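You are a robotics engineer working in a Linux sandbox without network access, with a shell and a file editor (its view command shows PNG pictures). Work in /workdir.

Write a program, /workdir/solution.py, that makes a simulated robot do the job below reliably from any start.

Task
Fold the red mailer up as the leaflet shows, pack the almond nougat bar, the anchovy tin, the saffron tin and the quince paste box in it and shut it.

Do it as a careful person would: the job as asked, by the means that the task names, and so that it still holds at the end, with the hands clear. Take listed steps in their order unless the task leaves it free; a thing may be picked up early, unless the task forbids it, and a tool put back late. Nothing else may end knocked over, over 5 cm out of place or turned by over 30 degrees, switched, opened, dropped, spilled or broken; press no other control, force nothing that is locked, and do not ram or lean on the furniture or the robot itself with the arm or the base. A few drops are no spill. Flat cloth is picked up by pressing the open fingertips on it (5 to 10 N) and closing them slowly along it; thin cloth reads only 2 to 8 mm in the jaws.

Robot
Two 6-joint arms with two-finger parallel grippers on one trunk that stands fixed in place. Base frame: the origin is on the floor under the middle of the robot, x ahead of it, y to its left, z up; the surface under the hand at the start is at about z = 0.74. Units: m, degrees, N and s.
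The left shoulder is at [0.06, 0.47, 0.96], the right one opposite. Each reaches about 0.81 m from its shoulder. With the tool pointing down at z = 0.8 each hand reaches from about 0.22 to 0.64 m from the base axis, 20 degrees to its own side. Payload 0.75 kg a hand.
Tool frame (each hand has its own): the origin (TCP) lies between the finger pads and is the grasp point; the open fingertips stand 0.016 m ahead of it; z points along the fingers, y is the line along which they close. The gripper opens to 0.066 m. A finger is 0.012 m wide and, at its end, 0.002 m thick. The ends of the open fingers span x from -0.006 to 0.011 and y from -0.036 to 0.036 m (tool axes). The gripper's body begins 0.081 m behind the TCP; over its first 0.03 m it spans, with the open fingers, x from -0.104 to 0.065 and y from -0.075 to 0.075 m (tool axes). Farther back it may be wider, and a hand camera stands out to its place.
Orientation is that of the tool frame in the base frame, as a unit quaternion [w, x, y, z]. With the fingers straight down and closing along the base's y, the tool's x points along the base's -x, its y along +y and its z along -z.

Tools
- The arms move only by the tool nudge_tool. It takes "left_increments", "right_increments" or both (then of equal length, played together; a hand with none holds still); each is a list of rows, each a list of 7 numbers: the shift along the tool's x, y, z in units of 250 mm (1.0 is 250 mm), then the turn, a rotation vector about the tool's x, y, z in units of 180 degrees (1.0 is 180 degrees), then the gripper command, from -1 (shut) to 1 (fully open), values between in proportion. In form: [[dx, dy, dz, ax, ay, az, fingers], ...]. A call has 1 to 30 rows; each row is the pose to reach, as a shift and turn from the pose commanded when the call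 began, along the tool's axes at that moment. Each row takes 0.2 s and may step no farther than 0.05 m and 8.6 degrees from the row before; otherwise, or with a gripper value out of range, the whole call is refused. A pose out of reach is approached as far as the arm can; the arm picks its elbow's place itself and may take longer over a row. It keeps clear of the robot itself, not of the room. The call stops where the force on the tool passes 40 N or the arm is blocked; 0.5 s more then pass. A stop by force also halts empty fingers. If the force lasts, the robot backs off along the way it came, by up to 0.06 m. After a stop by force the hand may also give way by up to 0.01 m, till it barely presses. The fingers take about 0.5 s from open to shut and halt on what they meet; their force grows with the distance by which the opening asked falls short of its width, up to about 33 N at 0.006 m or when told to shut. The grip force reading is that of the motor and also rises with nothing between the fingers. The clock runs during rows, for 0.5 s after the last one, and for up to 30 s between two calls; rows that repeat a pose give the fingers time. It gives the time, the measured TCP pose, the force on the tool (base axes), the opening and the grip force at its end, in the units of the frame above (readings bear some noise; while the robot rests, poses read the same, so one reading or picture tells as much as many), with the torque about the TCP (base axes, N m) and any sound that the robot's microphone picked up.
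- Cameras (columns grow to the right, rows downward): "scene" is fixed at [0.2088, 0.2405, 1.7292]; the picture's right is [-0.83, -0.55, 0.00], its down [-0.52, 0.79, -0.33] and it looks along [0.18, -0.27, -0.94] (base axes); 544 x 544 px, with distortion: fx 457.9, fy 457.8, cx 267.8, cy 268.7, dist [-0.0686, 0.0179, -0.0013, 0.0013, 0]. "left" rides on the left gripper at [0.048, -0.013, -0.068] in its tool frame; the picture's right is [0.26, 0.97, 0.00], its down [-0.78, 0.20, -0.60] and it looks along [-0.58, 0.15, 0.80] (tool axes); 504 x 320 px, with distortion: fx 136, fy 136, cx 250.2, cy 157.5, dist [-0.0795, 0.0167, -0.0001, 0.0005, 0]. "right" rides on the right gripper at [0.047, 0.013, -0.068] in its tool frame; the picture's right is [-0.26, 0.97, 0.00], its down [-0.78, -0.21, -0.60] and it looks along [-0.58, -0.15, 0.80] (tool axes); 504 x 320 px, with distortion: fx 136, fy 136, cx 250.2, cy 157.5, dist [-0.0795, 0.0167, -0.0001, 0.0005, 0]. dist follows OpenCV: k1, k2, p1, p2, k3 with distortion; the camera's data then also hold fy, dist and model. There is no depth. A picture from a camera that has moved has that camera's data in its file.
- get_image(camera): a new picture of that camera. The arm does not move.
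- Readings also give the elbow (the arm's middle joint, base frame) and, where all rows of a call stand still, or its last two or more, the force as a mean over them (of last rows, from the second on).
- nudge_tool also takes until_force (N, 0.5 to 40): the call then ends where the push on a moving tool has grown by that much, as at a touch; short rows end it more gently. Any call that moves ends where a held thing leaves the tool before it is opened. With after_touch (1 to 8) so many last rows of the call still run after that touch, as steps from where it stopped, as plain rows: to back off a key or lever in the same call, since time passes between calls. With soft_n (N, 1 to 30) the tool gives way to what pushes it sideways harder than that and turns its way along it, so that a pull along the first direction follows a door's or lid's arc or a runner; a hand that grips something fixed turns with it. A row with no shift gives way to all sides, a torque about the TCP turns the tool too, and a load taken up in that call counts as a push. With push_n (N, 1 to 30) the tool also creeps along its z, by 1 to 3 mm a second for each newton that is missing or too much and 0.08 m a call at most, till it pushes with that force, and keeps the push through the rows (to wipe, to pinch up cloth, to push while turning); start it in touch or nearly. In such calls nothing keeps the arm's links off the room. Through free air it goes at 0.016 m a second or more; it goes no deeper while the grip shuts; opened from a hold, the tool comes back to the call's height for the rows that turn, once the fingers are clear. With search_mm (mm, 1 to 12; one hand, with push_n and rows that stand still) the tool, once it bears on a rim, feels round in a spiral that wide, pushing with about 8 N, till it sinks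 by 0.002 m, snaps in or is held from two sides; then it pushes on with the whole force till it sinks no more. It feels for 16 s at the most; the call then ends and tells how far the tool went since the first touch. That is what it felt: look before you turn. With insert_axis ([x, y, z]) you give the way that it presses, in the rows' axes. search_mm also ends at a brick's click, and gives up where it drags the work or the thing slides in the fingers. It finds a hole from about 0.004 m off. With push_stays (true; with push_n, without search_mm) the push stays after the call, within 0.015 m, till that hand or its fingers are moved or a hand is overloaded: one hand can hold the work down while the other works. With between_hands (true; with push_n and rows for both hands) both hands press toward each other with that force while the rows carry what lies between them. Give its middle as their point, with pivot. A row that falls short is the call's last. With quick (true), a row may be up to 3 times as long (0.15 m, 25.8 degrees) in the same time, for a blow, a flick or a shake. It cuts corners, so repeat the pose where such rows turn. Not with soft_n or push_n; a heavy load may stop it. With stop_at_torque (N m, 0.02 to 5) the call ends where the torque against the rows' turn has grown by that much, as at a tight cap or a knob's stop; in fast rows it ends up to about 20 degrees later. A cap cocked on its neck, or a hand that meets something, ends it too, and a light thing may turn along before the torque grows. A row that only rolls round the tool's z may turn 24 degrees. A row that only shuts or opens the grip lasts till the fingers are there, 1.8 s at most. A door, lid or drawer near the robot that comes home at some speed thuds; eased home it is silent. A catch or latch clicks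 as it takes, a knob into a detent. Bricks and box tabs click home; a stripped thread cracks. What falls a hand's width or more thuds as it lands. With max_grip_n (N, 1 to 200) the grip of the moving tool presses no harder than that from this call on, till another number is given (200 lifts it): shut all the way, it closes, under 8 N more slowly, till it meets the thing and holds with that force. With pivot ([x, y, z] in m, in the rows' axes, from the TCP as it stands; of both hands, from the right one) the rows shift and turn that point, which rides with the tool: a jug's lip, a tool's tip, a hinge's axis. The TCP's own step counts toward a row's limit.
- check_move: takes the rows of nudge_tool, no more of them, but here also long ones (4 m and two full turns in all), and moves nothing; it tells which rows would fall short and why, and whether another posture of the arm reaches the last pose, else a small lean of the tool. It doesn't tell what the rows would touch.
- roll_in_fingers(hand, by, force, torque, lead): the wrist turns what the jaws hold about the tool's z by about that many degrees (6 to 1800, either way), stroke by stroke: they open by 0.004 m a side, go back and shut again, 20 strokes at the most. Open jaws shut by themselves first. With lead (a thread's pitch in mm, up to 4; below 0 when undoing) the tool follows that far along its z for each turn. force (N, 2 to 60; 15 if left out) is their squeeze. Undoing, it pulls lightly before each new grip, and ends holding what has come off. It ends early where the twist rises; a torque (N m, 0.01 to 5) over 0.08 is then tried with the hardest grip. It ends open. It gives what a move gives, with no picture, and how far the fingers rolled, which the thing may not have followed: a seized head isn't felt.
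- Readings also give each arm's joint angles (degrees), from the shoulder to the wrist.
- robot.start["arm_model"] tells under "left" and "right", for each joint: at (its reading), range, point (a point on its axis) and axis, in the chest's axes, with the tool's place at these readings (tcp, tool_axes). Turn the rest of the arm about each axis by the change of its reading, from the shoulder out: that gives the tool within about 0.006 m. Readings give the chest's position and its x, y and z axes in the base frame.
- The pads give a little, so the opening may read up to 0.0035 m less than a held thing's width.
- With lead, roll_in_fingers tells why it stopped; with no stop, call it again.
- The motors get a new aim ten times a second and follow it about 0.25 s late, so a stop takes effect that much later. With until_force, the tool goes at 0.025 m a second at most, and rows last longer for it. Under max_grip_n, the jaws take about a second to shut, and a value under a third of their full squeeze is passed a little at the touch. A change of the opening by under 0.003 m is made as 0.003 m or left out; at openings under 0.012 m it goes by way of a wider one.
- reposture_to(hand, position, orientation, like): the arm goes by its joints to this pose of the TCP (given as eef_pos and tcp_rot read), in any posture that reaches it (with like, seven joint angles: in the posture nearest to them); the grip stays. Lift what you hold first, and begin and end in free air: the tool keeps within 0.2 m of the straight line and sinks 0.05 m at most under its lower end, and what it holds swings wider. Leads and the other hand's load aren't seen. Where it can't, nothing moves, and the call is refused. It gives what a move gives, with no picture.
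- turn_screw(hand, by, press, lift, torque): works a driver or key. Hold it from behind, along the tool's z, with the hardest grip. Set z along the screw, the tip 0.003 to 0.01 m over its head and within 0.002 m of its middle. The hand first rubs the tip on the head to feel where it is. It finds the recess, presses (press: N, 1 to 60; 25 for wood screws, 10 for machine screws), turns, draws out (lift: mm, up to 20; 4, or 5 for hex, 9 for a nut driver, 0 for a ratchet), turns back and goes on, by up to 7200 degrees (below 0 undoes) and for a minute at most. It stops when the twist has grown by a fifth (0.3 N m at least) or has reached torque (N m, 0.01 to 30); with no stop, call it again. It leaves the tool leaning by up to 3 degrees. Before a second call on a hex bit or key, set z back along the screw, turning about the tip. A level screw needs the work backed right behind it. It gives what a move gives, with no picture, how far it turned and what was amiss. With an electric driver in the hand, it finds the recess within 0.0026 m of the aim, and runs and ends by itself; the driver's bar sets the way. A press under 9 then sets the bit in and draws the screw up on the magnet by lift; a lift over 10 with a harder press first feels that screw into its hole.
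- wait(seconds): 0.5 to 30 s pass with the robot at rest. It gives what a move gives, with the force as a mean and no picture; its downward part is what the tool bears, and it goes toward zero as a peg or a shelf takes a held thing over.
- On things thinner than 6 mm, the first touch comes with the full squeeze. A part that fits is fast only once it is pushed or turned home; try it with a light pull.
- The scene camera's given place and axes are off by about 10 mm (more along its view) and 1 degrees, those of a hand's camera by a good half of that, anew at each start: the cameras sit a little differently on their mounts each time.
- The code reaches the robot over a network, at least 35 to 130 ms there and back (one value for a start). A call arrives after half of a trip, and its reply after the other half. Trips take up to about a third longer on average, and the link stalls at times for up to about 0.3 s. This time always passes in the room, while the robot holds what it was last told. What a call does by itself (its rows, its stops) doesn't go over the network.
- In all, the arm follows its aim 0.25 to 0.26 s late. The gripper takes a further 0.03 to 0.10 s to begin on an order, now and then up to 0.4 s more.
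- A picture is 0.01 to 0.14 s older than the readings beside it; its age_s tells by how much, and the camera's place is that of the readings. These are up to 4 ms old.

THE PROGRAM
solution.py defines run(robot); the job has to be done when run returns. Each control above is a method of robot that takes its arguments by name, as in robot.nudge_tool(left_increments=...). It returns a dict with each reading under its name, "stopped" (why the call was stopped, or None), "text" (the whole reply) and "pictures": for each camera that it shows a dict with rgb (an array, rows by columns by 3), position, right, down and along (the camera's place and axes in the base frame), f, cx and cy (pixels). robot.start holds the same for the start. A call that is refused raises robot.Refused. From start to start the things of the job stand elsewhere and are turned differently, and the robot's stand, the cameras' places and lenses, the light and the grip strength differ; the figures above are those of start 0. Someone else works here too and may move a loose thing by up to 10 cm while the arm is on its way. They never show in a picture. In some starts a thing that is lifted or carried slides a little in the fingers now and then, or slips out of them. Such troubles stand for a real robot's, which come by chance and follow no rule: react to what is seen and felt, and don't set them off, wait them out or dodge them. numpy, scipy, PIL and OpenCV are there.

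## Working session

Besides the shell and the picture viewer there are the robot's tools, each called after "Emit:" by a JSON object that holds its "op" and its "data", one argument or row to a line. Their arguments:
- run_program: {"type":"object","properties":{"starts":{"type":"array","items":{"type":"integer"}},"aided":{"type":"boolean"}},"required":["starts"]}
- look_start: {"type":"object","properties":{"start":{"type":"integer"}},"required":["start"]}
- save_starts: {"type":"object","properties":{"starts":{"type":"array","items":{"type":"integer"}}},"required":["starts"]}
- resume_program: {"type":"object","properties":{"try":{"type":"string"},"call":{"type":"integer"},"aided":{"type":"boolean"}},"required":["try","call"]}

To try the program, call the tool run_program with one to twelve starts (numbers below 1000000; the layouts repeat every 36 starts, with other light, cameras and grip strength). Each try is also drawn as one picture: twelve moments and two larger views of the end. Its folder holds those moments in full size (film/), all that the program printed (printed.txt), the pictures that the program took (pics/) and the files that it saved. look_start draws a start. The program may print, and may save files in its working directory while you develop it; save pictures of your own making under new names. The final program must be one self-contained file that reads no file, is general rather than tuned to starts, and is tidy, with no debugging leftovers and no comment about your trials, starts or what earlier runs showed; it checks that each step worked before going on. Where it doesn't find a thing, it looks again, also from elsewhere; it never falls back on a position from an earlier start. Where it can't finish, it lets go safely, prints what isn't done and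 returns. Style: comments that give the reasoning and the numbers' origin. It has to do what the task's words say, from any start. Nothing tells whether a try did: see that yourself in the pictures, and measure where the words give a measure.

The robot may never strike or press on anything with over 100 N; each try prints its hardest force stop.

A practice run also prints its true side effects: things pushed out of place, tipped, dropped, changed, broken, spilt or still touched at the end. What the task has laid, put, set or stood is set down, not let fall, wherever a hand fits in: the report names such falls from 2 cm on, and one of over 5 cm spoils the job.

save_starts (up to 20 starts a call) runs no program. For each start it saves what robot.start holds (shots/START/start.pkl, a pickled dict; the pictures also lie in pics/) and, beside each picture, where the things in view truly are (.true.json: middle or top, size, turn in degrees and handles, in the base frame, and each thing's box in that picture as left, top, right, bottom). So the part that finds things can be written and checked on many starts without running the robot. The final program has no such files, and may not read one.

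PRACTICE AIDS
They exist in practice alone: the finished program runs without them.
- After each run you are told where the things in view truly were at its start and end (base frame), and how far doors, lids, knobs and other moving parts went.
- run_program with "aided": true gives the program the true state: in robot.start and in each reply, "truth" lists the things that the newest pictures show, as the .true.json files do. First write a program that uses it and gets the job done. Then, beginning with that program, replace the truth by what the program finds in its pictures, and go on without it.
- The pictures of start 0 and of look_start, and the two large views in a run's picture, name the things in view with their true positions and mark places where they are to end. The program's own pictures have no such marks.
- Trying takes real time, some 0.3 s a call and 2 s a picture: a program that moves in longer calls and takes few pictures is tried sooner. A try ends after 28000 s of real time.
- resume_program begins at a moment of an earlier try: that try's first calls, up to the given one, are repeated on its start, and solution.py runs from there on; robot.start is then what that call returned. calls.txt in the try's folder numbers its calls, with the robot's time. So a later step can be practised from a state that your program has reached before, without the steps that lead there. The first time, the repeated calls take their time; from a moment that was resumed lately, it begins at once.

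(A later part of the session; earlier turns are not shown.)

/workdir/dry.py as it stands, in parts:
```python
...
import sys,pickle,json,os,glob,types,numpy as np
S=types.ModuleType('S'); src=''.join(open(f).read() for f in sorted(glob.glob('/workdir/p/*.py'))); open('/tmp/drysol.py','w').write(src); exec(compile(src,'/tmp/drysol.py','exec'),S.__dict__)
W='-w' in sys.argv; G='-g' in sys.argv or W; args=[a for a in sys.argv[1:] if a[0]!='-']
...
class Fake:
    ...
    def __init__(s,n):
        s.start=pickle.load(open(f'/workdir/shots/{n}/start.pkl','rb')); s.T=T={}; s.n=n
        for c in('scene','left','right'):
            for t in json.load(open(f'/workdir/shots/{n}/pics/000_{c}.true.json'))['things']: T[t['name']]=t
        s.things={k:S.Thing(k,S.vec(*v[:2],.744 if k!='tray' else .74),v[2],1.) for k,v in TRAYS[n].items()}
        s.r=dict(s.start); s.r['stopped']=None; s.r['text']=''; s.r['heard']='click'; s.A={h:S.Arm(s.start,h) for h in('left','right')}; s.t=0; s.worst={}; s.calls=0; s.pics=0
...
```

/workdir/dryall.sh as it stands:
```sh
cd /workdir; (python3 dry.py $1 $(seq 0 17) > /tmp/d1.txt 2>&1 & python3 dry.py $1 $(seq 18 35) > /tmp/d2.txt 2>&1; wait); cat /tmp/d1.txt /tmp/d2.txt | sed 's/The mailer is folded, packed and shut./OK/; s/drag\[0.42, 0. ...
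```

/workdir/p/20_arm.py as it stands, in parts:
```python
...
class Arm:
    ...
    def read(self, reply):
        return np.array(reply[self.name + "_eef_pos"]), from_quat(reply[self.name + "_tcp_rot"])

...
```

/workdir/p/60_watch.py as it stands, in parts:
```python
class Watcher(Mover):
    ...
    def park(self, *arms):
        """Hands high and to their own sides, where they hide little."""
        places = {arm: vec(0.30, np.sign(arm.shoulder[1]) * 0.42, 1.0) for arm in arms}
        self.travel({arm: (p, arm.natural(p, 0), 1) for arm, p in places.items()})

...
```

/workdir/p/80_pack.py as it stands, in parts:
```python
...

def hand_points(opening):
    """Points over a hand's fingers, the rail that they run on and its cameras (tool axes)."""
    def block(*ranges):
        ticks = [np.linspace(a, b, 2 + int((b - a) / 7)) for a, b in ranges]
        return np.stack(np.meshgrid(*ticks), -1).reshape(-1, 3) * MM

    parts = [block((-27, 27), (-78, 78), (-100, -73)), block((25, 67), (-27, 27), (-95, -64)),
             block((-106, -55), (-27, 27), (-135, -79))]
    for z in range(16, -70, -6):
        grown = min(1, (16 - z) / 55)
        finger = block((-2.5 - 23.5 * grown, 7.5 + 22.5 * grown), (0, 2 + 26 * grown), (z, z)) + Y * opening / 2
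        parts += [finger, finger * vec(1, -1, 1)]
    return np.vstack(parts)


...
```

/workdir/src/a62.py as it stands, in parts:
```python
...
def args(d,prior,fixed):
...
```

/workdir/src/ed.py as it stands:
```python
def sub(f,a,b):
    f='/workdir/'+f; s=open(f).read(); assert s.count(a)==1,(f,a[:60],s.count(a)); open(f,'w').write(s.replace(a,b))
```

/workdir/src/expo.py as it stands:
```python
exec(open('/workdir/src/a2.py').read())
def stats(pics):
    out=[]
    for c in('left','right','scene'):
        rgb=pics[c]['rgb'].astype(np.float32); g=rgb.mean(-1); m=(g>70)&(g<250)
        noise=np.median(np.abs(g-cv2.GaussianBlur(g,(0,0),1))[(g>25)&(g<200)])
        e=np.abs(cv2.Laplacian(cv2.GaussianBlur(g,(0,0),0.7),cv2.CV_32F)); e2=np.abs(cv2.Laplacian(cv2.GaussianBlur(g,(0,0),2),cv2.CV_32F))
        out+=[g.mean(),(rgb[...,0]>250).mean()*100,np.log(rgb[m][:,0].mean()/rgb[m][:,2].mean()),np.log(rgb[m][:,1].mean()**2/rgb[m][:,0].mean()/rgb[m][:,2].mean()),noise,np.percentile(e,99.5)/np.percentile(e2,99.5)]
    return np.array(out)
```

```bash
cd /workdir && cat p/40_mailer.py p/50_view.py
```

```text
# ---------------------------------------------------------------- the mailer's shape
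# Mailer axes: origin under the middle of its floor, x toward the lid, y left, z up.
# Outlines and creases are in mm, measured on the flat blank.

def mirrored(half):
    return half + [(x, -y) for x, y in half[::-1]]


def blank():
    """name: (parent, a point of the crease, direction from the crease into the panel, outline)"""
    panels = {
        "floor": (None, (0, 0), (1, 0), mirrored([(-59, 94.9), (-59, 98.3), (59, 98.3), (59, 94.9)])),
        "front": ("floor", (-59, 0), (-1, 0), mirrored([(-106.5, 3), (-109, 7.5), (-113, 10), (-116.2, 10.5),
                                                        (-116.2, 94.9), (-59, 94.9)])),
        "back": ("floor", (59, 0), (1, 0), mirrored([(59, 94.9), (116.2, 94.9), (117, 87.1)])),
        "lid": ("back", (117, 0), (1, 0), mirrored([(117, 87.1), (231, 87.1), (231.6, 81.7)])),
        "tuck": ("lid", (231.6, 0), (1, 0), mirrored([(231.6, 81.7), (265, 81.7), (272, 80.3), (277.5, 76.5),
                                                      (281.4, 70.6), (282.8, 63.7)])),
    }
    ear = [(61, 94.9), (61, 146), (65, 149.7), (97.8, 149.7), (111, 126), (114, 94.9)]
    wing = [(119, 87.1), (124.5, 102.5), (135.3, 115.7), (150.5, 127), (167.4, 135.8), (207, 135.8), (223, 87.1)]
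    for side, s in (("left", 1), ("right", -1)):
        for name, parent, crease, outline in (
                ("front ear", "front", 94.9, [(-x, y) for x, y in ear]),
                ("back ear", "back", 94.9, ear),
                ("wing", "lid", 87.1, wing),
                ("outer", "floor", 98.3, [(-59, 98.3), (-59, 156.3), (59, 156.3), (59, 98.3)]),
                ("rim", side + " outer", 156.3, [(-55.5, 156.3), (-55.3, 163), (55.3, 163), (55.5, 156.3)]),
                ("inner", side + " rim", 163, [(-55.3, 163), (-53.6, 218.7), (53.6, 218.7), (55.3, 163)])):
            panels[f"{side} {name}"] = parent, (0, s * crease), (0, s), [(x, s * y) for x, y in outline]
    return panels


PANELS = blank()
NAMES = list(PANELS)
GRID, GRID_ORIGIN = 0.25, vec(-125, -230)   # mm: cell and corner of the map of the blank


def panel_map():
    """Which panel (its number + 1) lies at each cell of the flat blank."""
    cells = np.zeros((1680, 1840), np.uint8)
    fill = lambda outline, value: cv2.fillPoly(
        cells, [np.round((np.array(outline) - GRID_ORIGIN)[:, ::-1] / GRID * 16).astype(np.int32)], value, shift=4)
    for i, name in enumerate(NAMES):
        fill(PANELS[name][3], i + 1)
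    for sx in (1, -1):
        for sy in (1, -1):      # the slots that the tabs click into
            fill([(sx * x, sy * y) for x, y in ((18.5, 88.9), (18.5, 93.7), (43, 93.7), (43, 88.9))], 0)
    return cells


PANEL_MAP = panel_map()


def panel_at(flat):
    cell = np.round((flat[..., :2] / MM - GRID_ORIGIN) / GRID).clip(0, vec(*PANEL_MAP.shape) - 1).astype(int)
    return PANEL_MAP[cell[..., 0], cell[..., 1]].astype(int) - 1


def edge_samples():
    """Points every 4 mm along the panels' outlines, their directions, and their panels."""
    points, directions, owners = [], [], []
    for i, name in enumerate(NAMES):
        outline = np.array([(x, y, 0) for x, y in PANELS[name][3]]) * MM
        for a, b in zip(outline, np.roll(outline, -1, 0)):
            count = int(np.linalg.norm(b - a) / (4 * MM))
            for part in (np.arange(count) + 0.5) / max(count, 1):
                point = a + (b - a) * part
                beside = panel_at(point + np.outer([1, -1], np.cross(unit(b - a), Z)) * 0.6 * MM)
                if beside.max() == i or beside.min() < 0:   # a crease is sampled once only
                    points.append(point)
                    directions.append(unit(b - a))
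                    owners.append(i)
    return np.array(points), np.array(directions), np.array(owners)


EDGE_POINTS, EDGE_DIRECTIONS, EDGE_OWNERS = edge_samples()
CORNERS = np.array([(x, y, 0) for name in NAMES for x, y in PANELS[name][3]]) * MM
CORNER_OWNERS = np.array([i for i, name in enumerate(NAMES) for _ in PANELS[name][3]])
CORNER_STARTS = np.flatnonzero(np.diff(CORNER_OWNERS, prepend=-1))


def carries(crease, panel):
    return panel is not None and (panel == crease or carries(crease, PANELS[panel][0]))


CARRIES = np.array([[carries(crease, panel) for crease in NAMES] for panel in NAMES])


def lit(up):
    """How light a face is whose normal has this upward part: light comes from above."""
    return np.clip(1.2 * up, 0, 1)


class Mailer:
    """Where the mailer lies and how far each crease is folded (degrees, 0 is flat)."""

    def __init__(self, x, y, yaw):
        self.place = vec(x, y, yaw)
        self.folds = dict.fromkeys(NAMES[1:], 0.0)

    def copy(self, **folds):
        other = Mailer(*self.place)
        other.folds = {**self.folds, **folds}
        return other

    @property
    def axes(self):
        return about(Z, self.place[2])

    def point(self, x, y, z):
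        """Base-frame position of a point given in mailer axes (mm)."""
        return vec(*self.place[:2], TABLE) + self.axes @ vec(x, y, z) * MM

    def frames(self):
        """For each panel: rotation and shift from the flat blank to the base frame, and its crease."""
        out = {"floor": (self.axes, self.point(0, 0, CARD / MM / 2), self.point(0, 0, 0), Z)}
        for name in NAMES[1:]:
            parent, on, into, _ = PANELS[name]
            R, t = out[parent][:2]
            on, axis = vec(*on, 0) * MM, vec(into[1], -into[0], 0)
            turned = R @ rotation(axis * np.radians(self.folds[name]))
            out[name] = turned, t + R @ on - turned @ on, t + R @ on, R @ axis
        return [np.array(part) for part in zip(*out.values())]

    def corners(self):
        turns, shifts = self.frames()[:2]
        return np.einsum("nij,nj->ni", turns[CORNER_OWNERS], CORNERS) + shifts[CORNER_OWNERS]

    def on_panel(self, name, flat, R):
        """Base-frame position and orientation of a pose given on the flat blank (mm)."""
        turn, shift = (part[NAMES.index(name)] for part in self.frames()[:2])
        return turn @ vec(*flat) * MM + shift, turn @ R

    def touches(self, points, margin=0.004):
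        """Whether any of the points is this near to a panel."""
        for i, (R, t) in enumerate(zip(*self.frames()[:2])):
            flat = (points - t) @ R
            if (panel_at(flat[np.abs(flat[:, 2]) < margin]) == i).any():
                return True
        return False

    def cast(self, eye, rays):
        """What rays meet: 1 for a red face, 0 for a brown cut edge or nothing; how light it is; and how far off."""
        red, light, depth = np.zeros(rays.shape[:-1]), np.ones(rays.shape[:-1]), np.full(rays.shape[:-1], np.inf)
        for i, (R, t) in enumerate(zip(*self.frames()[:2])):
            start, along = (eye - t) @ R, rays @ R
            slope = np.where(np.abs(along[..., 2]) < 1e-6, 1e-6, along[..., 2])
            fars = [(level * np.sign(start[2]) * CARD / 2 - start[2]) / slope for level in (-1, 0, 1)]
            panels = [panel_at(start + along * far[..., None]) for far in fars]
            # A ray that misses the near face but enters the board has met a crease or a cut edge.
            for far, panel, slack in zip(fars, panels, (0, 0, 0.5 * MM)):
                hit = (panel == i) & (far > 0) & (far < depth + slack)
                red[hit], depth[hit] = panels[2][hit] >= 0, far[hit]
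                light[hit] = np.where(red[hit], lit(R[2, 2] * np.sign(start[2])), 1)
        return red, light, depth


# ---------------------------------------------------------------- seeing the mailer

class View:
    """A picture and the pose of its camera (R: columns right, down, along; eye: its place)."""

    def __init__(self, picture):
        self.rgb = picture["rgb"]
        self.R = squared_up(np.column_stack([picture["right"], picture["down"], picture["along"]]))
        self.eye = np.array(picture["position"], float)
        self.lens = np.array([[picture["f"], 0, picture["cx"]], [0, picture["fy"], picture["cy"]], [0, 0, 1]])
        self.dist = np.array(picture["dist"], float)
        colour = cv2.GaussianBlur(self.rgb.astype(np.float32), (0, 0), 0.6) + 6
        r, g, b = np.moveaxis(colour, -1, 0)
        # Wood, greys and white have green halfway between red and blue; the board has far less.
        lack, total, bright = r - 2 * g + b, r + g + b, colour.max(-1)
        board = (lack / total)[(lack > 0.1 * total) & (bright > 70)]
        # Overexposed, it turns pink: red stops at the top of its range, and green comes up toward it.
        full = np.minimum(total * (np.median(board) if len(board) > 200 else 0.2), np.maximum(0.9 * (261 - g), 30))
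        self.red = np.clip(lack / full, 0, 1)
        # The grippers are dark, and the arms have next to no colour.
        self.dark = ((bright < 48) & (r - g < 18)) | ((bright < 85) & (self.red < 0.6) & (r - b < 0.25 * r))
        self.strength = np.ptp(colour, axis=-1) / bright
        # An upright face is half as bright as one that looks up.
        shine = np.maximum(r, 1.8 * g * self.red)
        self.light = np.clip(2 * shine / np.percentile(np.append(shine[self.red > 0.8], 200), 95) - 1, -0.3, 1)
        votes = np.where(self.dark | (self.strength < 0.12), -0.05, np.clip(2 * self.red - 1, -1, 1))
        votes = np.dstack([votes, np.maximum(votes, 0) * np.clip(self.light - 0.5, -0.5, 0.5)]).astype(np.float32)
        self.votes = cv2.resize(votes, None, fx=0.5, fy=0.5, interpolation=cv2.INTER_AREA)
        self.votes /= max(np.maximum(self.votes[..., 0], 0).sum(), 1500)
        self.lab = cv2.cvtColor(colour / 261, cv2.COLOR_RGB2Lab)
        self.lab_layers = cv2.split(self.lab)
        self.free = np.pad(np.ones(np.array(r.shape) - 6, np.float32), 3)     # where the robot isn't in the way

    def mask_fingers(self, p, R, opening):
        """Mark the two wedges that the fingers of the camera's own hand cover."""
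        corners = np.array([(10, 0, 18), (10, 4, 18), (-4, -1, 18), (14, 16, 0), (-12, -1, 0)]) * MM + Y * opening / 2
        for side in (1, -1):
            *tip, outer, inner = self.project(p + corners * vec(1, side, 1) @ R.T)
            wedge = np.array([*tip, tip[1] + 40 * (outer - tip[1]), tip[2] + 40 * (inner - tip[2])])
            cv2.fillConvexPoly(self.free, cv2.convexHull(np.round(wedge).astype(np.int32)), 0)

    def project(self, points):
        local = (points - self.eye) @ self.R
        x, y = np.moveaxis(local[..., :2] / np.maximum(local[..., 2:], 1e-3), -1, 0)
        k1, k2, p1, p2, _ = self.dist
        r2 = x * x + y * y
        radial = 1 + k1 * r2 + k2 * r2 * r2
        bent = np.stack([x * radial + 2 * p1 * x * y + p2 * (r2 + 2 * x * x),
                         y * radial + 2 * p2 * x * y + p1 * (r2 + 2 * y * y)], -1)
        return bent * self.lens.diagonal()[:2] + self.lens[:2, 2]

    def rays(self, pixels):
        flat = cv2.undistortPointsIter(pixels.reshape(-1, 1, 2).astype(float), self.lens, self.dist, None, None,
                                       (cv2.TERM_CRITERIA_COUNT, 12, 0)).reshape(pixels.shape)
        rays = np.concatenate([flat, np.ones_like(flat[..., :1])], -1) @ self.R.T
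        return rays / np.linalg.norm(rays, axis=-1, keepdims=True)

    def inside(self, pixels, margin=0):
        return ((pixels >= margin) & (pixels <= vec(*self.red.shape[::-1]) - 1 - margin)).all(-1)

    def sample(self, image, pixels):
        rows_and_columns = [pixels[..., 1], pixels[..., 0]]
        return ndimage.map_coordinates(np.asarray(image, np.float32), rows_and_columns, order=1, mode="nearest")

    def shift(self, twist):
        self.eye, self.R = self.eye + twist[:3], rotation(twist[3:]) @ self.R

    def overlap(self, corners):
        """How much red, less other things, lies within the outlines of these panels, and how well
        their light and shade agree; in units of the red in view."""
        drawing = np.zeros_like(self.votes)
        local = (corners - self.eye) @ self.R
        # The lens model holds only within the picture, so far-off corners are drawn in to its border.
        local[:, 2] = np.maximum(local[:, 2], np.linalg.norm(local[:, :2], axis=1) / 2.6)
        pixels = np.round(((self.project(local @ self.R.T + self.eye) + 0.5) / 2 - 0.5) * 16).astype(np.int32)
        middles = np.add.reduceat(corners, CORNER_STARTS) / np.bincount(CORNER_OWNERS)[:, None]
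        normals = np.cross(corners[CORNER_STARTS] - middles, corners[CORNER_STARTS + 1] - middles)
        up = normals[:, 2] / np.linalg.norm(normals, axis=1) * np.sign(((self.eye - middles) * normals).sum(1))
        outlines, lights = np.split(pixels, CORNER_STARTS[1:]), 2 * lit(up) - 1
        for i in np.argsort(-np.linalg.norm(middles - self.eye, axis=1)):
            cv2.fillPoly(drawing, [outlines[i]], (1, float(lights[i])), shift=4)
        return float(np.vdot(drawing, self.votes))

    def match(self, mailer, reach):
        """Look for the mailer's edges up to `reach` pixels from where the model has them.

        Across each edge the model's profile of redness is slid along the picture's. Gives, for
        the edges that should show, their panel, whether they were found, by how many pixels
        they are off, their place, and how their picture moves as that place does."""
        turns, shifts = mailer.frames()[:2]
        points = np.einsum("nij,nj->ni", turns[EDGE_OWNERS], EDGE_POINTS) + shifts[EDGE_OWNERS]
        pixels = self.project(points)
        keep = self.inside(pixels, 4) & ((points - self.eye) @ self.R[:, 2] > 0.02)
        points, pixels, owners = points[keep], pixels[keep], EDGE_OWNERS[keep]
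        if not keep.any():
            return owners, np.zeros(0, bool), np.zeros(0), points, points
        moves = np.stack([self.project(points + axis * 1e-4) - pixels for axis in (X, Y, Z)], -1) / 1e-4
        along = np.einsum("nij,njk,nk->ni", moves, turns[owners], EDGE_DIRECTIONS[keep])
        across = along[:, ::-1] * vec(1, -1) / (np.linalg.norm(along, axis=1, keepdims=True) + 1e-9)
        line = lambda half: pixels[:, None] + across[:, None] * np.arange(-half, half + 0.01, 0.25)[:, None]
        red, light, depth = mailer.cast(self.eye, self.rays(line(4.5)))
        open_view = depth[:, 16:21].max(1) > np.linalg.norm(points - self.eye, axis=1) - 6 * MM
        profile, shade = (ndimage.gaussian_filter1d(part, 3.6, axis=1, mode="nearest") for part in (red, light))
        slide = lambda image: sliding_window_view(self.sample(image, line(4.5 + reach)), 37, axis=1)
        # Where there is board on both sides, the step from light to shade counts too. Its size varies with the lamps.
        stepped = np.isfinite(depth).all(1) & (np.abs(shade[:, 0] - shade[:, -1]) > 0.4)
        shade, seen = (shade - shade.mean(1, keepdims=True))[:, None], slide(self.light)
        seen = seen - seen.mean(-1, keepdims=True)
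        gain = ((seen * shade).mean(-1) / (shade.var(-1) + 1e-6)).clip(0.5, 1.6)
        cost = ((slide(self.red) - profile[:, None]) ** 2).mean(-1)
        cost += stepped[:, None] * ((seen / gain[..., None] - shade) ** 2).mean(-1)
        cost /= profile.var(1, keepdims=True) + stepped[:, None] * shade.var(-1) + 0.004
        offsets = np.linspace(-reach, reach, cost.shape[1])
        hidden = slide(self.dark | (self.free == 0)).mean(-1) > 0.12
        best = (cost + hidden * 9 + 0.15 * (offsets / reach) ** 2).argmin(1).clip(1, len(offsets) - 2)
        before, least, after = (cost[np.arange(len(best)), best + i] for i in (-1, 0, 1))
        bend = np.maximum(before - 2 * least + after, 1e-6)
        off = offsets[best] + (0.125 * (before - after) / bend).clip(-0.25, 0.25)
        found = (least < 0.55) & (least <= np.minimum(before, after) + 0.01) & ~hidden[np.arange(len(best)), best]
        shows = open_view & (stepped | (np.ptp(profile, axis=1) > 0.45)) & (found | ~hidden[:, len(offsets) // 2])
        return [part[shows] for part in (owners, found, off, points, np.einsum("ni,nij->nj", across, moves))]


def fit_outline(mailer, views, place_spread, fold_spreads):
    """Coarse fit: try steps of shrinking size, and keep those that lay the model over more red."""
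    spreads = np.r_[place_spread, list(fold_spreads.values())]
    start = np.r_[mailer.place, [mailer.folds[name] for name in fold_spreads]]

    def score(x):
        values = start + x * spreads
        mailer.place = values[:3]
        mailer.folds.update(zip(fold_spreads, values[3:]))
        corners = mailer.corners()
        return sum(view.overlap(corners) for view in views) - 0.002 * x @ x

    x, random = np.zeros(len(start)), np.random.default_rng(0)
    best = score(x)
    for size in np.geomspace(1, 0.08, 10):
        for step in np.vstack([np.eye(len(x)), random.normal(size=(len(x), len(x))) / np.sqrt(len(x))]) * size:
            for sign in (1, -1):
                while (tried := score(x + sign * step)) > best:
                    x, best = x + sign * step, tried
    return score(x)


def fit(mailer, views, place_spread, fold_spreads, reaches=(8, 5, 3, 2)):
    """Move the model and the cameras so that its edges meet those in the pictures.

    place_spread (m, m, degrees), fold_spreads (degrees by crease) and each view's `spread`
    (m, radians) say how far each may be off beforehand. Returns, by panel, how many edge
    points should show and how many were met, and the information matrix of the unknowns."""
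    free = [NAMES.index(name) for name in fold_spreads]
    spreads = np.r_[place_spread, list(fold_spreads.values()), np.concatenate([np.repeat(v.spread, 3) for v in views])]
    moved = np.zeros(len(spreads))
    for reach in reaches:
        _, _, pivots, axes = mailer.frames()
        rows, misses, shown, met = [], [], np.zeros(len(NAMES)), np.zeros(len(NAMES))
        for i, view in enumerate(views):
            owners, found, off, points, gains = view.match(mailer, reach)
            np.add.at(shown, owners, 1)
            np.add.at(met, owners[found & (np.abs(off) < 1.5)], 1)
            owners, off, points, gains = owners[found], off[found], points[found], gains[found]
            J = np.zeros((len(off), len(spreads)))
            J[:, :2] = gains[:, :2]
            for column, crease in enumerate([0] + free, 2):
                J[:, column] = (np.cross(axes[crease], points - pivots[crease]) * gains).sum(1) \
                    * CARRIES[owners, crease] * np.pi / 180
            first = 3 + len(free) + 6 * i
            J[:, first:first + 6] = -np.c_[gains, np.cross(points - view.eye, gains)]
            rows.append(J * spreads)
            misses.append(off)
        J, miss, step = np.vstack(rows), np.concatenate(misses), np.zeros(len(spreads))
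        for scale in np.geomspace(reach, max(0.5, reach / 6), 8):
            # Neighbouring points err together, so each counts as no better than a pixel.
            weights = 1 / (1 + ((miss - J @ step) / scale) ** 2) ** 2 / max(1, reach / 3) ** 2
            information = J.T @ (J * weights[:, None]) + np.eye(len(spreads))
            step = np.linalg.solve(information, J.T @ (miss * weights) - moved)
        moved += step
        step = step * spreads
        mailer.place += step[:3]
        for name, change in zip(fold_spreads, step[3:]):
            mailer.folds[name] += change
        for view, twist in zip(views, step[3 + len(free):].reshape(-1, 6)):
            view.shift(twist)
    return shown, met, information / np.outer(spreads + 1e-12, spreads + 1e-12)


class Fit:
    """The mailer's model fitted to some pictures, and how well they bear it out."""

    def __init__(self, mailer, views, folds, moved):
        self.mailer, views = mailer.copy(), [copy.copy(view) for view in views]
        overlap = fit_outline(self.mailer, views, (moved, moved, moved * 400), folds)
        narrower = {name: max(3, spread / 2) for name, spread in folds.items()}
        shown, met, _ = fit(self.mailer, views, (0.004, 0.004, 2), narrower, (9, 6, 4, 2, 2))
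        # The share of edges found is about 0.75 for a panel that is where the model has it, and 0.25 otherwise.
        self.agreement = met.sum() / max(shown.sum(), 60)
        self.support = dict(zip(NAMES, met / np.maximum(shown, 12)))
        self.score = met.sum() - shown.sum() / 2 + 500 * overlap


def search_around(mailer, views):
    """A copy of the model at the place within 14 cm and 60 degrees where it covers the most red."""
    corners = (mailer.corners() - mailer.point(0, 0, 0)) @ mailer.axes
    shifts = np.arange(-7, 8) * 0.02

    def covered(place):
        moved = corners @ about(Z, place[2]).T + vec(*place[:2], TABLE)
        return sum(view.overlap(moved) for view in views)

    found = mailer.copy()
    places = (mailer.place + vec(x, y, yaw) for x in shifts for y in shifts for yaw in range(-60, 61, 15))
    found.place = max(places, key=covered)
    return found
```

```bash
cd /workdir && cat p/55_items.py p/60_watch.py
```

```text
# ---------------------------------------------------------------- seeing the items

# Length, width and height (mm), measured on the things. Longest first: that is the order of the search.
SIZES = {"tray": (290, 190, 13), "almond nougat bar": (135, 46, 17), "anchovy tin": (100, 46, 17),
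         "quince paste box": (64, 46, 17), "saffron tin": (52, 36, 16)}
# Least and most hue (degrees), strength and brightness of their tops.
COLOURS = {"tray": ((0, 0, 0), (360, 0.3, 0.8)), "almond nougat bar": ((22, 0.05, 0.4), (75, 0.5, 1)),
           "anchovy tin": ((190, 0.22, 0.2), (240, 1, 1)), "quince paste box": ((18, 0.4, 0.45), (52, 1, 1)),
           "saffron tin": ((245, 0.2, 0.15), (325, 1, 1))}
TRAY_FLOOR, TRAY_RIM = TABLE + 0.004, 0.006     # height of its floor, width of its rim


class Thing:
    """A flat box: the middle of its underside, and the way its length points (degrees)."""

    def __init__(self, name, foot, yaw, score=0.0):
        self.name, self.foot, self.yaw, self.score = name, np.array(foot, float), yaw, score
        self.size = vec(*SIZES[name]) * MM

    def shifted(self, shift, turn=0.0):
        return Thing(self.name, self.foot + shift, self.yaw + turn, self.score)

    def underside(self, part=0.75):
        """A grid over that part of its length and width. Reversed, it is mirrored in the middle."""
        grid = np.stack(np.meshgrid(np.linspace(-1, 1, 25), np.linspace(-1, 1, 9), [0]), -1).reshape(-1, 3)
        return self.foot + grid * self.size * part / 2 @ about(Z, self.yaw).T

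    def distance(self, points):
        """How far points lie outside its outline, seen from above; below 0 inside."""
        out = np.abs((points - self.foot) @ about(Z, self.yaw))[..., :2] - self.size[:2] / 2
        return np.linalg.norm(np.maximum(out, 0), axis=-1) + np.minimum(out.max(-1), 0)

    def outline(self):
        """Points along its four sides, short of the rounded corners, and the sides' outward directions."""
        points, normals = [], []
        for turn in range(4):
            axes, (ahead, along) = about(Z, self.yaw + 90 * turn), np.roll(self.size[:2], turn) / 2
            points.append(self.foot + axes[:, 0] * ahead + np.outer(np.linspace(-0.8, 0.8, 12) * along, axes[:, 1]))
            normals.append(axes[:, 0])
        return np.array(points), np.array(normals)


def likeness(name, rgb):
    """1 where a picture has this thing's colour, and 0.45 where glare may have bleached it."""
    hsv = cv2.cvtColor(rgb.astype(np.float32) / 255, cv2.COLOR_RGB2HSV)
    (hue, strength, bright), (low, high) = np.moveaxis(hsv, -1, 0), COLOURS[name]
    own = ((hsv >= low) & (hsv <= high)).all(-1) | ((bright < 0.2) & (name == "tray"))
    tinted = (hue > low[0] - 10) & (hue < high[0] + 20) & (strength > 0.08) & (bright > 0.55)
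    return np.maximum(own, 0.45 * ((strength < 0.4) & (tinted | (bright > 0.8)))).astype(np.float32)


def search_plane(name, views, middle, half, taken=()):
    """The likeliest place of a thing lying level within `half` (m) of `middle`.

    The pictures are laid flat on the plane of its top. A place scores by the colour edges along
    all four sides and by the colour between them. `taken` lists things that it can't overlap."""
    size, cell = vec(*SIZES[name]) * MM, 0.004 if name == "tray" else 0.002
    count = int((half + size[0] / 2) / cell) + 6
    span = np.arange(-count, count + 1) * cell
    plane = middle + np.stack([*np.meshgrid(span, span), np.full((len(span),) * 2, size[2])], -1)
    layers = []
    for view in views:
        pixels = view.project(plane).astype(np.float32)
        flat = lambda image: cv2.remap(image, pixels[..., 0], pixels[..., 1], cv2.INTER_LINEAR)
        seen = flat(view.free) * ((plane - view.eye) @ view.R[:, 2] > 0.02)
        lab = cv2.GaussianBlur(flat(view.lab), (0, 0), 0.7)
        layers.append((seen, np.gradient(lab, axis=1), np.gradient(lab, axis=0), flat(likeness(name, view.rgb))))
    # What no picture shows counts as neither for nor against.
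    merged = lambda maps: ((sum(layer[0] * part for layer, part in zip(layers, maps)) + 0.02)
                           / (sum(layer[0] for layer in layers) + 0.05)).astype(np.float32)
    colour = merged([layer[3] for layer in layers])
    for thing in taken:
        colour[thing.distance(plane) < -0.002] = -1
    allowed = (np.abs(plane - middle)[..., :2].max(-1) <= half).astype(np.float32)
    tensors = [((gx * gx).sum(-1), (gx * gy).sum(-1), (gy * gy).sum(-1)) for _, gx, gy, _ in layers]
    length, width = np.round(size[:2] / cell / 2).astype(int)
    wide, best = int(1.42 * count), Thing(name, middle, 0)
    for yaw in range(0, 180, 4):
        c, s = cosd(yaw), sind(yaw)
        # How much more the colour changes along this heading than across it.
        steps = [np.sqrt(np.abs(xx * c * c + 2 * xy * c * s + yy * s * s))
                 - np.sqrt(np.abs(xx * s * s - 2 * xy * c * s + yy * c * c)) for xx, xy, yy in tensors]
        back = np.array([[c, -s, count - wide * (c - s)], [s, c, count - wide * (s + c)]])
        turned = lambda image: cv2.warpAffine(image, back, (2 * wide + 1,) * 2,
                                              flags=cv2.INTER_LINEAR | cv2.WARP_INVERSE_MAP)
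        ends, sides = (turned(merged([np.clip(sign * step / 7, 0, 1) for step in steps])) for sign in (1, -1))
        ends = cv2.dilate(cv2.blur(ends, (1, int(1.7 * width) | 1)), np.ones((1, 3)))
        sides = cv2.dilate(cv2.blur(sides, (int(1.7 * length) | 1, 1)), np.ones((3, 1)))
        four = np.array([np.roll(ends, length, 1), np.roll(ends, -length, 1),
                         np.roll(sides, width, 0), np.roll(sides, -width, 0)])
        inside = cv2.blur(turned(colour), (2 * length - 1, 2 * width - 1))
        score = (2 * four.mean(0) + four.min(0)) / 3 * np.clip(inside / 0.5, 0, 1) * turned(allowed)
        row, column = np.unravel_index(score.argmax(), score.shape)
        if score[row, column] > best.score:
            foot = middle + about(Z, yaw) @ vec(column - wide, row - wide, 0) * cell
            best = Thing(name, foot, yaw, float(score[row, column]))
    return best


def refine(thing, view):
    """Shift and turn a thing's model till its silhouette lies on the sharpest colour edges of one picture."""
    def contrast(x):
        points, normals = thing.shifted(vec(*x[:2], 0), x[2]).outline()
        total = 0.0
        for side, normal in zip(points, normals):
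            # A side that faces the camera has an edge at its foot as well as at its top.
            facing = (view.eye - side[0]) @ normal > 0
            for height, weight in ((0, 0.6), (thing.size[2], 0.4)) if facing else ((thing.size[2], 1),):
                pixels = view.project(side + Z * height)
                across = unit((pixels[-1] - pixels[0])[::-1] * vec(1, -1))
                step = np.linalg.norm([view.sample(layer, pixels + across) - view.sample(layer, pixels - across)
                                       for layer in view.lab_layers], axis=0)
                total += weight * np.mean(view.sample(view.free, pixels) * step / (step + 20))
        return total

    moves = np.diag([MM, MM, 60 * MM / thing.size[0]])
    moves[:2, :2] = about(Z, thing.yaw)[:2, :2].T * MM
    x = np.zeros(3)
    for spread in (5, 3, 1):
        for move in moves:
            x = max((x + move * step for step in np.linspace(-spread, spread, 11)), key=contrast)
    return thing.shifted(vec(*x[:2], 0), x[2])


class Watcher(Mover):
    """Keeps track of the mailer, and learns the arms' and cameras' errors from pictures of it."""

    def __init__(self, robot):
        super().__init__(robot)
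        self.mailer = None
        self.fixed = set()      # the creases that locked tabs hold at known angles
        self.outcomes = []      # the angles that the move under way can leave, whether it works or not
        self.agreement = 0.0    # the share of the model's edges that the last pictures showed
        self.scene = None       # place and axes of the scene camera, once fitted
        self.tries = 1          # how often the present step has been begun

    def view(self, arm=None):
        """A new picture from a hand, or from the scene camera."""
        name = arm.name if arm else "scene"
        view = View(self.robot.get_image(camera=name)["pictures"][name])
        if arm:
            view.eye, view.R = arm.camera(arm.joints(self.reply))
            view.mask_fingers(*self.where(arm), self.reply[name + "_grip_width"])
        elif self.scene:
            view.eye, view.R = self.scene
            view.free[view.strength < 0.2] = 0      # the arms; the wood has 0.3 or more
        view.spread = (0.0007, 0.003) if arm else (0.001, 0.002)
        return view

    def park(self, *arms):
        """Hands high and to their own sides, where they hide little."""
        places = {arm: vec(0.30, np.sign(arm.shoulder[1]) * 0.42, 1.0) for arm in arms}
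        self.travel({arm: (p, arm.natural(p, 0), 1) for arm, p in places.items()})

    def find_blank(self, views):
        """Rough place of the flat blank: slide its shape over the red seen on the table's plane."""
        cell = 0.005
        xs, ys = np.arange(0, 0.85, cell), np.arange(-0.5, 0.75, cell)
        plane = np.stack([*np.meshgrid(xs, ys, indexing="ij"), np.full((len(xs), len(ys)), TABLE)], -1)
        votes = np.zeros(plane.shape[:2], np.float32)
        for view in views:
            pixels = view.project(plane)
            seen = view.inside(pixels) & ((plane - view.eye) @ view.R[:, 2] > 0.05)
            votes += seen * (1 - view.sample(view.dark, pixels)) * (view.sample(view.red, pixels) - 0.3)
        span = np.arange(-60, 61) * cell
        around = np.stack([*np.meshgrid(span, span, indexing="ij"), np.zeros((121, 121))], -1)
        best = 0, None
        for yaw in range(-45, 46, 3):
            shape = (panel_at(around @ about(Z, yaw)) >= 0).astype(np.float32)
            with_margin = shape * 2 - cv2.dilate(shape, np.ones((9, 9)))    # red just outside it counts against
            score = cv2.filter2D(votes, -1, with_margin, borderType=cv2.BORDER_CONSTANT)
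            i, j = np.unravel_index(score.argmax(), score.shape)
            best = max(best, (score[i, j] / shape.sum(), Mailer(xs[i], ys[j], yaw)), key=lambda pair: pair[0])
        return best[1] if best[0] > 0.2 else None

    def calibrate(self):
        """Picture the flat blank from varied postures, and fit each arm's errors to what is seen."""
        # Each shot: place over the blank (m), and the tool's tilt, roll and lean (degrees).
        shots = {
            self.left: [(-0.02, 0, 0.20, 0, -40, 0), (-0.02, 0.10, 0.12, 10, 0, 20), (0, -0.08, 0.12, 20, -70, 0),
                        (0, 0, 0.14, 10, -90, -30), (0.03, 0.16, 0.10, -10, 10, -35), (0.06, 0.08, 0.11, -20, 90, 0),
                        (0.04, 0.10, 0.10, 0, 130, 25), (0, 0, 0.07, 0, 0, 0)],
            self.right: [(0, -0.20, 0.20, 15, 0, 0), (0, -0.22, 0.12, 15, -120, 0), (0.03, -0.20, 0.10, 10, -40, 25),
                         (0.04, -0.25, 0.15, 5, 20, -25), (0.04, -0.16, 0.12, 20, 80, 0), (0, -0.14, 0.13, 25, 150, 0),
                         (0, -0.10, 0.08, 20, 0, 0)]}
        seen = []
        for arm, poses in shots.items():
            for x, y, z, tilt, roll, lean in poses:
                p = vec(max(self.mailer.place[0] + x, 0.3), self.mailer.place[1] + y, TABLE + z)
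                self.travel({arm: (*self.reachable(arm, p, tilt, roll, lean), 1)})
                view = self.view(arm)
                rough = sum(shot[0] is arm for shot in seen) < 3
                view.spread = (0.02, 0.06) if rough else (0.008, 0.025)
                reaches = (22, 15) * rough + (12, 9, 5, 3, 2, 2)
                shown, met, information = fit(self.mailer, [view], (0, 0, 0), {}, reaches)
                if met.sum() > max(80, 0.45 * shown.sum()):
                    spread = np.linalg.inv(information[3:, 3:]) + np.diag([0.0005 ** 2] * 3 + [0.0015 ** 2] * 3)
                    seen.append((arm, arm.joints(self.reply), view, np.linalg.cholesky(np.linalg.inv(spread)).T))
                    # A shot that the others don't bear out has matched the wrong edges.
                    while (misfits := self.fit_errors(seen)).max() > 4 and len(seen) > 1:
                        del seen[misfits.argmax()]
            self.park(arm)
        return all(sum(shot[0] is arm for shot in seen) >= 5 for arm in shots)

    def fit_errors(self, seen):
        """Fit the arms' errors and the blank's place to the camera poses found.

        Returns each shot's misfit, which is about 1 for a good one."""
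        arms, middle = (self.left, self.right), self.mailer.point(0, 0, 0)
        # Joints read up to some degrees wrong, and the cameras sit up to a centimetre off.
        of_arm = np.repeat([0.02, 0.04, 0.002, 0.005, 0.008, 0.012], [3, 3, 3, 2, 3, 3])
        spreads = np.r_[0.02, 0.02, 0.05, of_arm, of_arm]

        def moved(view, x):
            turn = rotation(Z * x[2])
            return middle + vec(*x[:2], 0) + turn @ (view.eye - middle), turn @ view.R

        def misses(x):
            parts = [x / spreads]
            for arm, q, view, weights in seen:
                (eye, R), (true_eye, true_R) = arm.camera(q, x[3:].reshape(2, -1)[arms.index(arm)]), moved(view, x)
                parts.append(weights @ np.r_[eye - true_eye, rotvec(R @ true_R.T)])
            return np.concatenate(parts)

        x = np.r_[0, 0, 0, self.left.errors, self.right.errors]
        for _ in range(2):
            miss = misses(x)
            J = np.column_stack([misses(x + step) - miss for step in np.eye(len(x)) * 1e-4]) / 1e-4
            x = x - np.linalg.lstsq(J, miss, rcond=None)[0]
        misfits = np.mean(misses(x)[len(x):].reshape(-1, 6) ** 2, axis=1)
        self.left.errors, self.right.errors = x[3:].reshape(2, -1)
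        self.mailer.place += vec(*x[:2], np.degrees(x[2]))
        for _, _, view, _ in seen:
            view.eye, view.R = moved(view, x)
        return misfits

    @staticmethod
    def reachable(arm, p, tilt, roll=0.0, lean=0.0):
        """A pose to look from: at p with the natural orientation, but tilted further or nearer if it has to be."""
        for nearer in np.arange(0, 0.2, 0.02):
            at = p + unit((arm.shoulder - p) * vec(1, 1, 0)) * nearer
            for more in range(0, 41, 4):
                R = arm.natural(at, tilt + more, roll, lean)
                if arm.within_reach(at - Z * 0.01, R) and arm.within_reach(at, R):
                    return at, R
        raise Failed(f"the {arm.name} hand can't reach {p.round(3)}")

    def settle_in(self):
        """Find the blank and calibrate on it; again if it has been moved meanwhile."""
        views = [View(self.robot.start["pictures"][name]) for name in ("scene", "left", "right")]
        for _ in range(3):
            self.mailer = self.find_blank(views)
            self.park(self.right) if self.mailer else self.park(self.left, self.right)
            if self.mailer and self.calibrate():
                # The scene camera's pose is fitted to its pictures from before and after.
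                # The two agree unless the blank has moved.
                pair = views[0], self.view()
                for view in pair:
                    view.spread = 0.012, 0.018
                    fit(self.mailer, [view], (0, 0, 0), {}, (14, 8, 5, 3, 2, 2))
                if np.abs(np.subtract(*(view.project(self.mailer.corners()) for view in pair))).mean() < 1.5:
                    self.scene = view.eye, view.R
                    return
            self.left.errors, self.right.errors = np.zeros((2, 17))
            views = [self.view(), self.view(self.left), self.view(self.right)]
        raise Failed("the flat mailer wasn't found")

    def expect(self, *outcomes):
        """Note the angles that a move can leave: first if it works, then if it doesn't."""
        self.outcomes = outcomes

    def look(self, arms, folds=None, moved=0.005, anywhere=False):
        """Update the mailer from new pictures (None among `arms` is the scene camera).

        `folds` and `moved` tell how far creases (degrees) and the place (m) may be from the model's.
        Unless the pictures bear the model out, the move's other outcomes are tried too, and with
        `anywhere`, so are other places."""
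        views = [self.view(arm) for arm in arms]
        loose = {name: 3 for name, angle in self.mailer.folds.items() if abs(angle) > 3}
        spreads = {name: spread for name, spread in {**loose, **(folds or {})}.items() if name not in self.fixed}

        def explained(mailer, moved):
            fits = [Fit(mailer, views, spreads, moved)]
            # Seen from above, a lid that stands ajar has most of a shut one's edges, so it is always in doubt.
            panels = {name for state in self.outcomes for name in state if "rim" not in name}
            if any(name == "lid" or fits[0].support[name] < 0.6 for name in panels):
                fits += [Fit(other, views, spreads, moved) for state in self.outcomes
                         if (other := mailer.copy(**state)).folds != mailer.folds]
            return max(fits, key=lambda one: one.score)

        best = explained(self.mailer, moved)
        if anywhere and best.agreement < 0.55:
            best = max(best, explained(search_around(self.mailer, views), 0.015), key=lambda one: one.score)
        self.agreement = best.agreement
        # Before a further try the mailer has been surveyed, so a poor match is then likelier due to a hand in the way.
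        if best.agreement < (0.35 if self.tries == 1 else 0.25) and not anywhere:
            raise Failed("the mailer isn't where it was")
        self.mailer = best.mailer
        if best.agreement > 0.5:
            self.expect()
```

```bash
cd /workdir && export OMP_NUM_THREADS=1 && time bash dryall.sh "" 60
```

```text
0 [0.35, 0.148] 10.0 OK    t 788  drag[0.4, 0.1, -181.0] dra
1 [0.35, 0.197] -10.0 OK    t 790  drag[0.4, 0.1, -181.0] dr
2 [0.304, 0.177] -8.0 OK    t 786  drag[0.4, 0.1, -181.0] dr
3 [0.293, 0.052] 10.0 OK    t 795  drag[0.4, 0.1, -181.0] dr
4 [0.296, 0.181] 8.0 OK    t 787  drag[0.4, 0.1, -181.0] dra
5 [0.344, 0.061] 10.0 OK    t 795  drag[0.4, 0.1, -181.0] dr
6 [0.29, 0.251] 10.0 OK    t 908  drag[0.4, 0.18, -181.0] dr
7 [0.253, 0.152] -1.0 OK    t 824  drag[0.3, 0.17, 2.0] drag
8 [0.314, 0.217] -2.0 OK    t 789  drag[0.4, 0.1, -181.0] dr
9 [0.349, 0.161] -12.0 OK    t 790  drag[0.4, 0.1, -181.0] d
10 [0.341, 0.226] 5.0 OK    t 805  drag[0.4, 0.16, -181.0] d
11 [0.299, 0.164] 7.0 OK    t 789  drag[0.4, 0.1, -181.0] dr
12 [0.252, 0.15] 2.0 OK    t 811  drag[0.3, 0.17, 2.0] drag[
13 [0.406, 0.235] 8.0 OK    t 792  drag[0.4, 0.12, -181.0] d
14 [0.292, 0.162] -12.0 OK    t 807  drag[0.3, 0.17, 2.0] dr
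15 [0.398, 0.219] -5.0 OK    t 808  drag[0.4, 0.1, -181.0] d
16 [0.344, 0.172] 15.0 OK    t 793  drag[0.4, 0.1, -181.0] d
17 [0.345, 0.259] -1.0 OK    t 791  drag[0.4, 0.1, -181.0] d
18 [0.303, 0.322] 2.0 OK    t 907  drag[0.4, 0.2, -181.0] dr
19 [0.347, 0.118] -4.0 OK    t 791  drag[0.4, 0.1, -181.0] d
20 [0.342, 0.151] 15.0 OK    t 793  drag[0.4, 0.1, -181.0] d
21 [0.29, 0.141] -13.0 OK    t 807  drag[0.3, 0.17, 2.0] dra
22 [0.302, 0.229] -7.0 OK    t 790  drag[0.4, 0.12, -181.0] 
23 [0.304, 0.226] -1.0 OK    t 789  drag[0.4, 0.1, -181.0] d
24 [0.247, 0.242] 10.0 OK    t 810  drag[0.3, 0.24, 2.0] dra
25 [0.262, 0.141] 4.0 OK    t 826  drag[0.3, 0.17, 2.0] drag
26 [0.303, 0.205] -3.0 OK    t 788  drag[0.4, 0.1, -181.0] d
27 [0.251, 0.144] 12.0 OK    t 828  drag[0.3, 0.17, 2.0] dra
28 [0.361, 0.202] -3.0 OK    t 789  drag[0.4, 0.1, -181.0] d
29 [0.297, 0.303] -12.0 OK    t 902  drag[0.3, 0.3, 2.0] dra
30 [0.359, 0.191] 6.0 OK    t 791  drag[0.4, 0.12, -181.0] d
31 [0.41, 0.284] 1.0 OK    t 913  drag[0.4, 0.16, -181.0] dr
32 [0.405, 0.19] 9.0 OK    t 792  drag[0.4, 0.1, -181.0] dra
33 [0.3, 0.201] 1.0 OK    t 786  drag[0.4, 0.11, -181.0] dra
34 [0.302, 0.18] 9.0 OK    t 786  drag[0.4, 0.1, -181.0] dra
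35 [0.391, 0.304] 1.0 OK    t 792  drag[0.4, 0.1, -181.0] dr
real	2m8.679s
user	4m8.841s
sys	0m0.573s
```

```bash
cd /workdir && export OMP_NUM_THREADS=1 && python3 - <<'EOF'
exec(open('/workdir/src/ed.py').read())
sub('p/60_watch.py','''            self.park(self.right) if self.mailer else self.park(self.left, self.right)
''','''            self.park(*([self.right] if self.mailer else [self.left, self.right]))
''')
EOF
(python3 dry.py -s 3 6 18 | cut -c1-200) & (ONLY=hold_down,carry timeout 400 python3 src/lk.py 1 056_235 | tail -3); wait; timeout 200 python3 src/cal.py 1 056_236 | tail -3; cat /tmp/a.py; cat src/items.py | head -40
```

```text
056_235 | k | 1.0 | 12 |  | ag mean 0.750 min 0.41 | err sd | [0.64 0.86] | max | [1.3  1.44] | 202 hold_down ag 0.41 {} | 216 hold_down ag 0.44 {}
start 3 [0.293, 0.052] 10.0 The mailer is folded, packed and shut.
   t 1002 calls 401 pics 122 drag[0.4, 0.1, -181.0] drag[0.35, 0.06, -5.0] alm:r4/76 alm:r4/76 anc:r4/76 anc:r4/76 saf:r0/-14 saf:r0/-14 qui:r12/-14 qui:r12/-14
start 6 [0.29, 0.251] 10.0 The mailer is folded, packed and shut.
   t 1189 calls 500 pics 140 drag[0.4, 0.18, -181.0] drag[0.35, 0.15, -5.0] drag[0.36, 0.31, -5.0] alm:l0/-62 alm:l0/-62 anc:r20/-62 anc:l0/0 anc:r20/-62 anc:l0/0 saf:r20/28 saf:l0/0 saf:r20/28 saf:l0
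start 18 [0.303, 0.322] 2.0 The mailer is folded, packed and shut.
   t 1186 calls 500 pics 140 drag[0.4, 0.2, -181.0] drag[0.35, 0.16, -5.0] drag[0.36, 0.33, -5.0] anc:r28/49 anc:l0/0 anc:r28/49 anc:l0/0 saf:r28/-41 saf:l0/0 saf:r28/-41 saf:l0/0 qui:r28/-41 qui:l0/0
236 k1.0 ok  n [6, 6] misfit 2.12 share 0.73 0.79 min 0.52 scene [0.69 0.88] err 2.4 0.1 0.1
exec(open('/workdir/src/expo.py').read())
R={int(n):stats(pickle.load(open(f'shots/{n}/start.pkl','rb'))['pictures']) for n in os.listdir('shots') if int(n)>=1000}
ns=np.array(list(R)); A=np.array(list(R.values())); print(len(ns)); print(np.percentile(A,[0,50,100],axis=0))
for i,nm in enumerate(('mean','clip','warm','green','noise','sharp')):
    for c,cam in enumerate(('L','R','S')):
        o=np.argsort(A[:,6*c+i]); print(nm,cam,'low',[(int(ns[j]),round(float(A[j,6*c+i]),2)) for j in o[:2]] if nm not in('clip','noise') else '','high',[(int(ns[j]),round(float(A[j,6*c+i]),2)) for j in o[::-1][:2]] if nm!='sharp' else '')
exec(open('/workdir/src/a2.py').read())
import re
FULL={n.split()[0]:n for n in SIZES}
def cases():
    out=[]
    for r in sorted(os.listdir('runs')):
        if not('053'<=r[:3]) or not os.path.exists(f'runs/{r}/dev.txt'): continue
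        rows=[]
        for l in open(f'runs/{r}/dev.txt'):
            m=re.match(r'  #(\d+) (almond|anchovy|quince|saffron|tray) ([\d.]+) at (\S+) (\S+) (\S+) err (\S+) (\S+) (\S+) z \[([\d.]+), ([\d.]+)\] tilt (\d+)',l)
            if m: rows.append(dict(run=r,n=int(m[1]),name=FULL[m[2]],score=float(m[3]),at=vec(m[4],m[5],m[10]),yaw=float(m[6]),good=abs(float(m[7]))<14 and abs(float(m[8]))<14 and int(m[12])<5,flat=int(m[12])<5,kind=None,line=None))
            elif rows and rows[-1]['line'] is None: rows[-1]['line']=l
        L=None
        for i,c in enumerate(rows):
            same=[x for x in rows if x['n']==c['n'] and x['name']!=c['name']]
            c['kind']='table' if same else 'close' if i and rows[i-1]['n']==c['n']-2 and rows[i-1]['kind']=='first' else 'first' if (i+1<len(rows) and rows[i+1]['n']==c['n']+2) or 'FAILED' in (c['line'] or '') else 'inside'
        out+=rows
    return out
```

```bash
cd /workdir && export OMP_NUM_THREADS=1 && python3 /tmp/a.py 2>&1 | cut -c1-200; cat > /tmp/eq.py <<'EOF'
import glob,pickle,numpy as np,ast
def load(d):
    g={}; exec(''.join(open(f).read() for f in sorted(glob.glob(f'/workdir/{d}/*.py'))),g); return g
A,B=load('p'),load('p_pre')
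for n in (1000,1001):
    st=pickle.load(open(f'/workdir/shots/{n}/start.pkl','rb'))
    out=[]
    for g in (A,B):
        v=g['View'](st['pictures']['right']); r=[]
        for name in ('anchovy tin','tray','saffron tin'):
            t=g['search_plane'](name,[v],g['vec'](0.42,-0.14,0.74),0.32); t2=g['refine'](t,v); r+=[*t.foot,t.yaw,t.score,*t2.foot,t2.yaw]
        out.append(r)
    print(n,np.abs(np.subtract(*out)).max(),np.round(out[0][:5],2))
print(np.abs(A['hand_points'](0.05)-B['hand_points'](0.05)).max())
src=''.join(open(f).read() for f in sorted(glob.glob('/workdir/p/*.py')))
T=ast.parse(src); used=set(); defs=set(); attrs=set()
for x in ast.walk(T):
    if isinstance(x,ast.Name): (used if isinstance(x.ctx,ast.Load) else defs).add(x.id)
    elif isinstance(x,ast.Attribute): (used if isinstance(x.ctx,ast.Load) else defs).add(x.attr)
    elif isinstance(x,(ast.FunctionDef,ast.ClassDef)): defs.add(x.name)
    elif isinstance(x,ast.alias): defs.add((x.asname or x.name))
print(defs-used)
for fn in ast.walk(T):
    if isinstance(fn,ast.FunctionDef):
        u={x.id for x in ast.walk(fn) if isinstance(x,ast.Name) and isinstance(x.ctx,ast.Load)}
        d={x.id for x in ast.walk(fn) if isinstance(x,ast.Name) and isinstance(x.ctx,ast.Store)}|{a.arg for a in fn.args.args}
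        if d-u-{'_','self'}: print(fn.name,d-u-{'_','self'})
EOF
python3 /tmp/eq.py
```

```text
40
[[ 74.     0.     0.33  -0.15   0.51   2.75  72.54   0.     0.3   -0.13   0.6    2.97  86.26   0.     0.21  -0.09   0.57   4.28]
 [105.12   1.69   0.53  -0.04   0.8    3.88  98.34   2.28   0.45  -0.05   0.94   4.24 109.82   0.12   0.37  -0.02   0.84   5.13]
 [135.24  27.27   0.7    0.07   1.53   5.08 125.62  23.54   0.58   0.09   1.55   5.53 130.54   7.69   0.62   0.06   1.49   6.26]]
mean L low [(1002, 74.0), (1023, 84.13)] high [(1028, 135.24), (1029, 129.91)]
mean R low [(1003, 72.54), (1023, 76.18)] high [(1033, 125.62), (1017, 123.02)]
mean S low [(1023, 86.26), (1036, 86.38)] high [(1017, 130.54), (1029, 129.21)]
clip L low  high [(1028, 27.27), (1029, 22.11)]
clip R low  high [(1017, 23.54), (1021, 12.6)]
clip S low  high [(1017, 7.69), (1012, 2.8)]
warm L low [(1025, 0.33), (1016, 0.38)] high [(1011, 0.7), (1002, 0.67)]
warm R low [(1034, 0.3), (1000, 0.3)] high [(1021, 0.58), (1023, 0.57)]
warm S low [(1010, 0.21), (1008, 0.26)] high [(1023, 0.62), (1002, 0.53)]
green L low [(1026, -0.15), (1000, -0.15)] high [(1021, 0.07), (1023, 0.06)]
green R low [(1026, -0.13), (1006, -0.13)] high [(1039, 0.09), (1038, 0.06)]
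green S low [(1010, -0.09), (1026, -0.08)] high [(1037, 0.06), (1001, 0.06)]
noise L low  high [(1027, 1.53), (1038, 1.45)]
noise R low  high [(1018, 1.55), (1013, 1.52)]
noise S low  high [(1037, 1.49), (1039, 1.44)]
sharp L low [(1008, 2.75), (1006, 2.79)] high 
sharp R low [(1022, 2.97), (1029, 3.01)] high 
sharp S low [(1038, 4.28), (1018, 4.35)] high 
1000 0.0 [  0.45  -0.21   0.74 104.     0.88]
1001 0.0 [ 0.37 -0.15  0.74 12.    0.91]
0.0
{'run', '_'}
```

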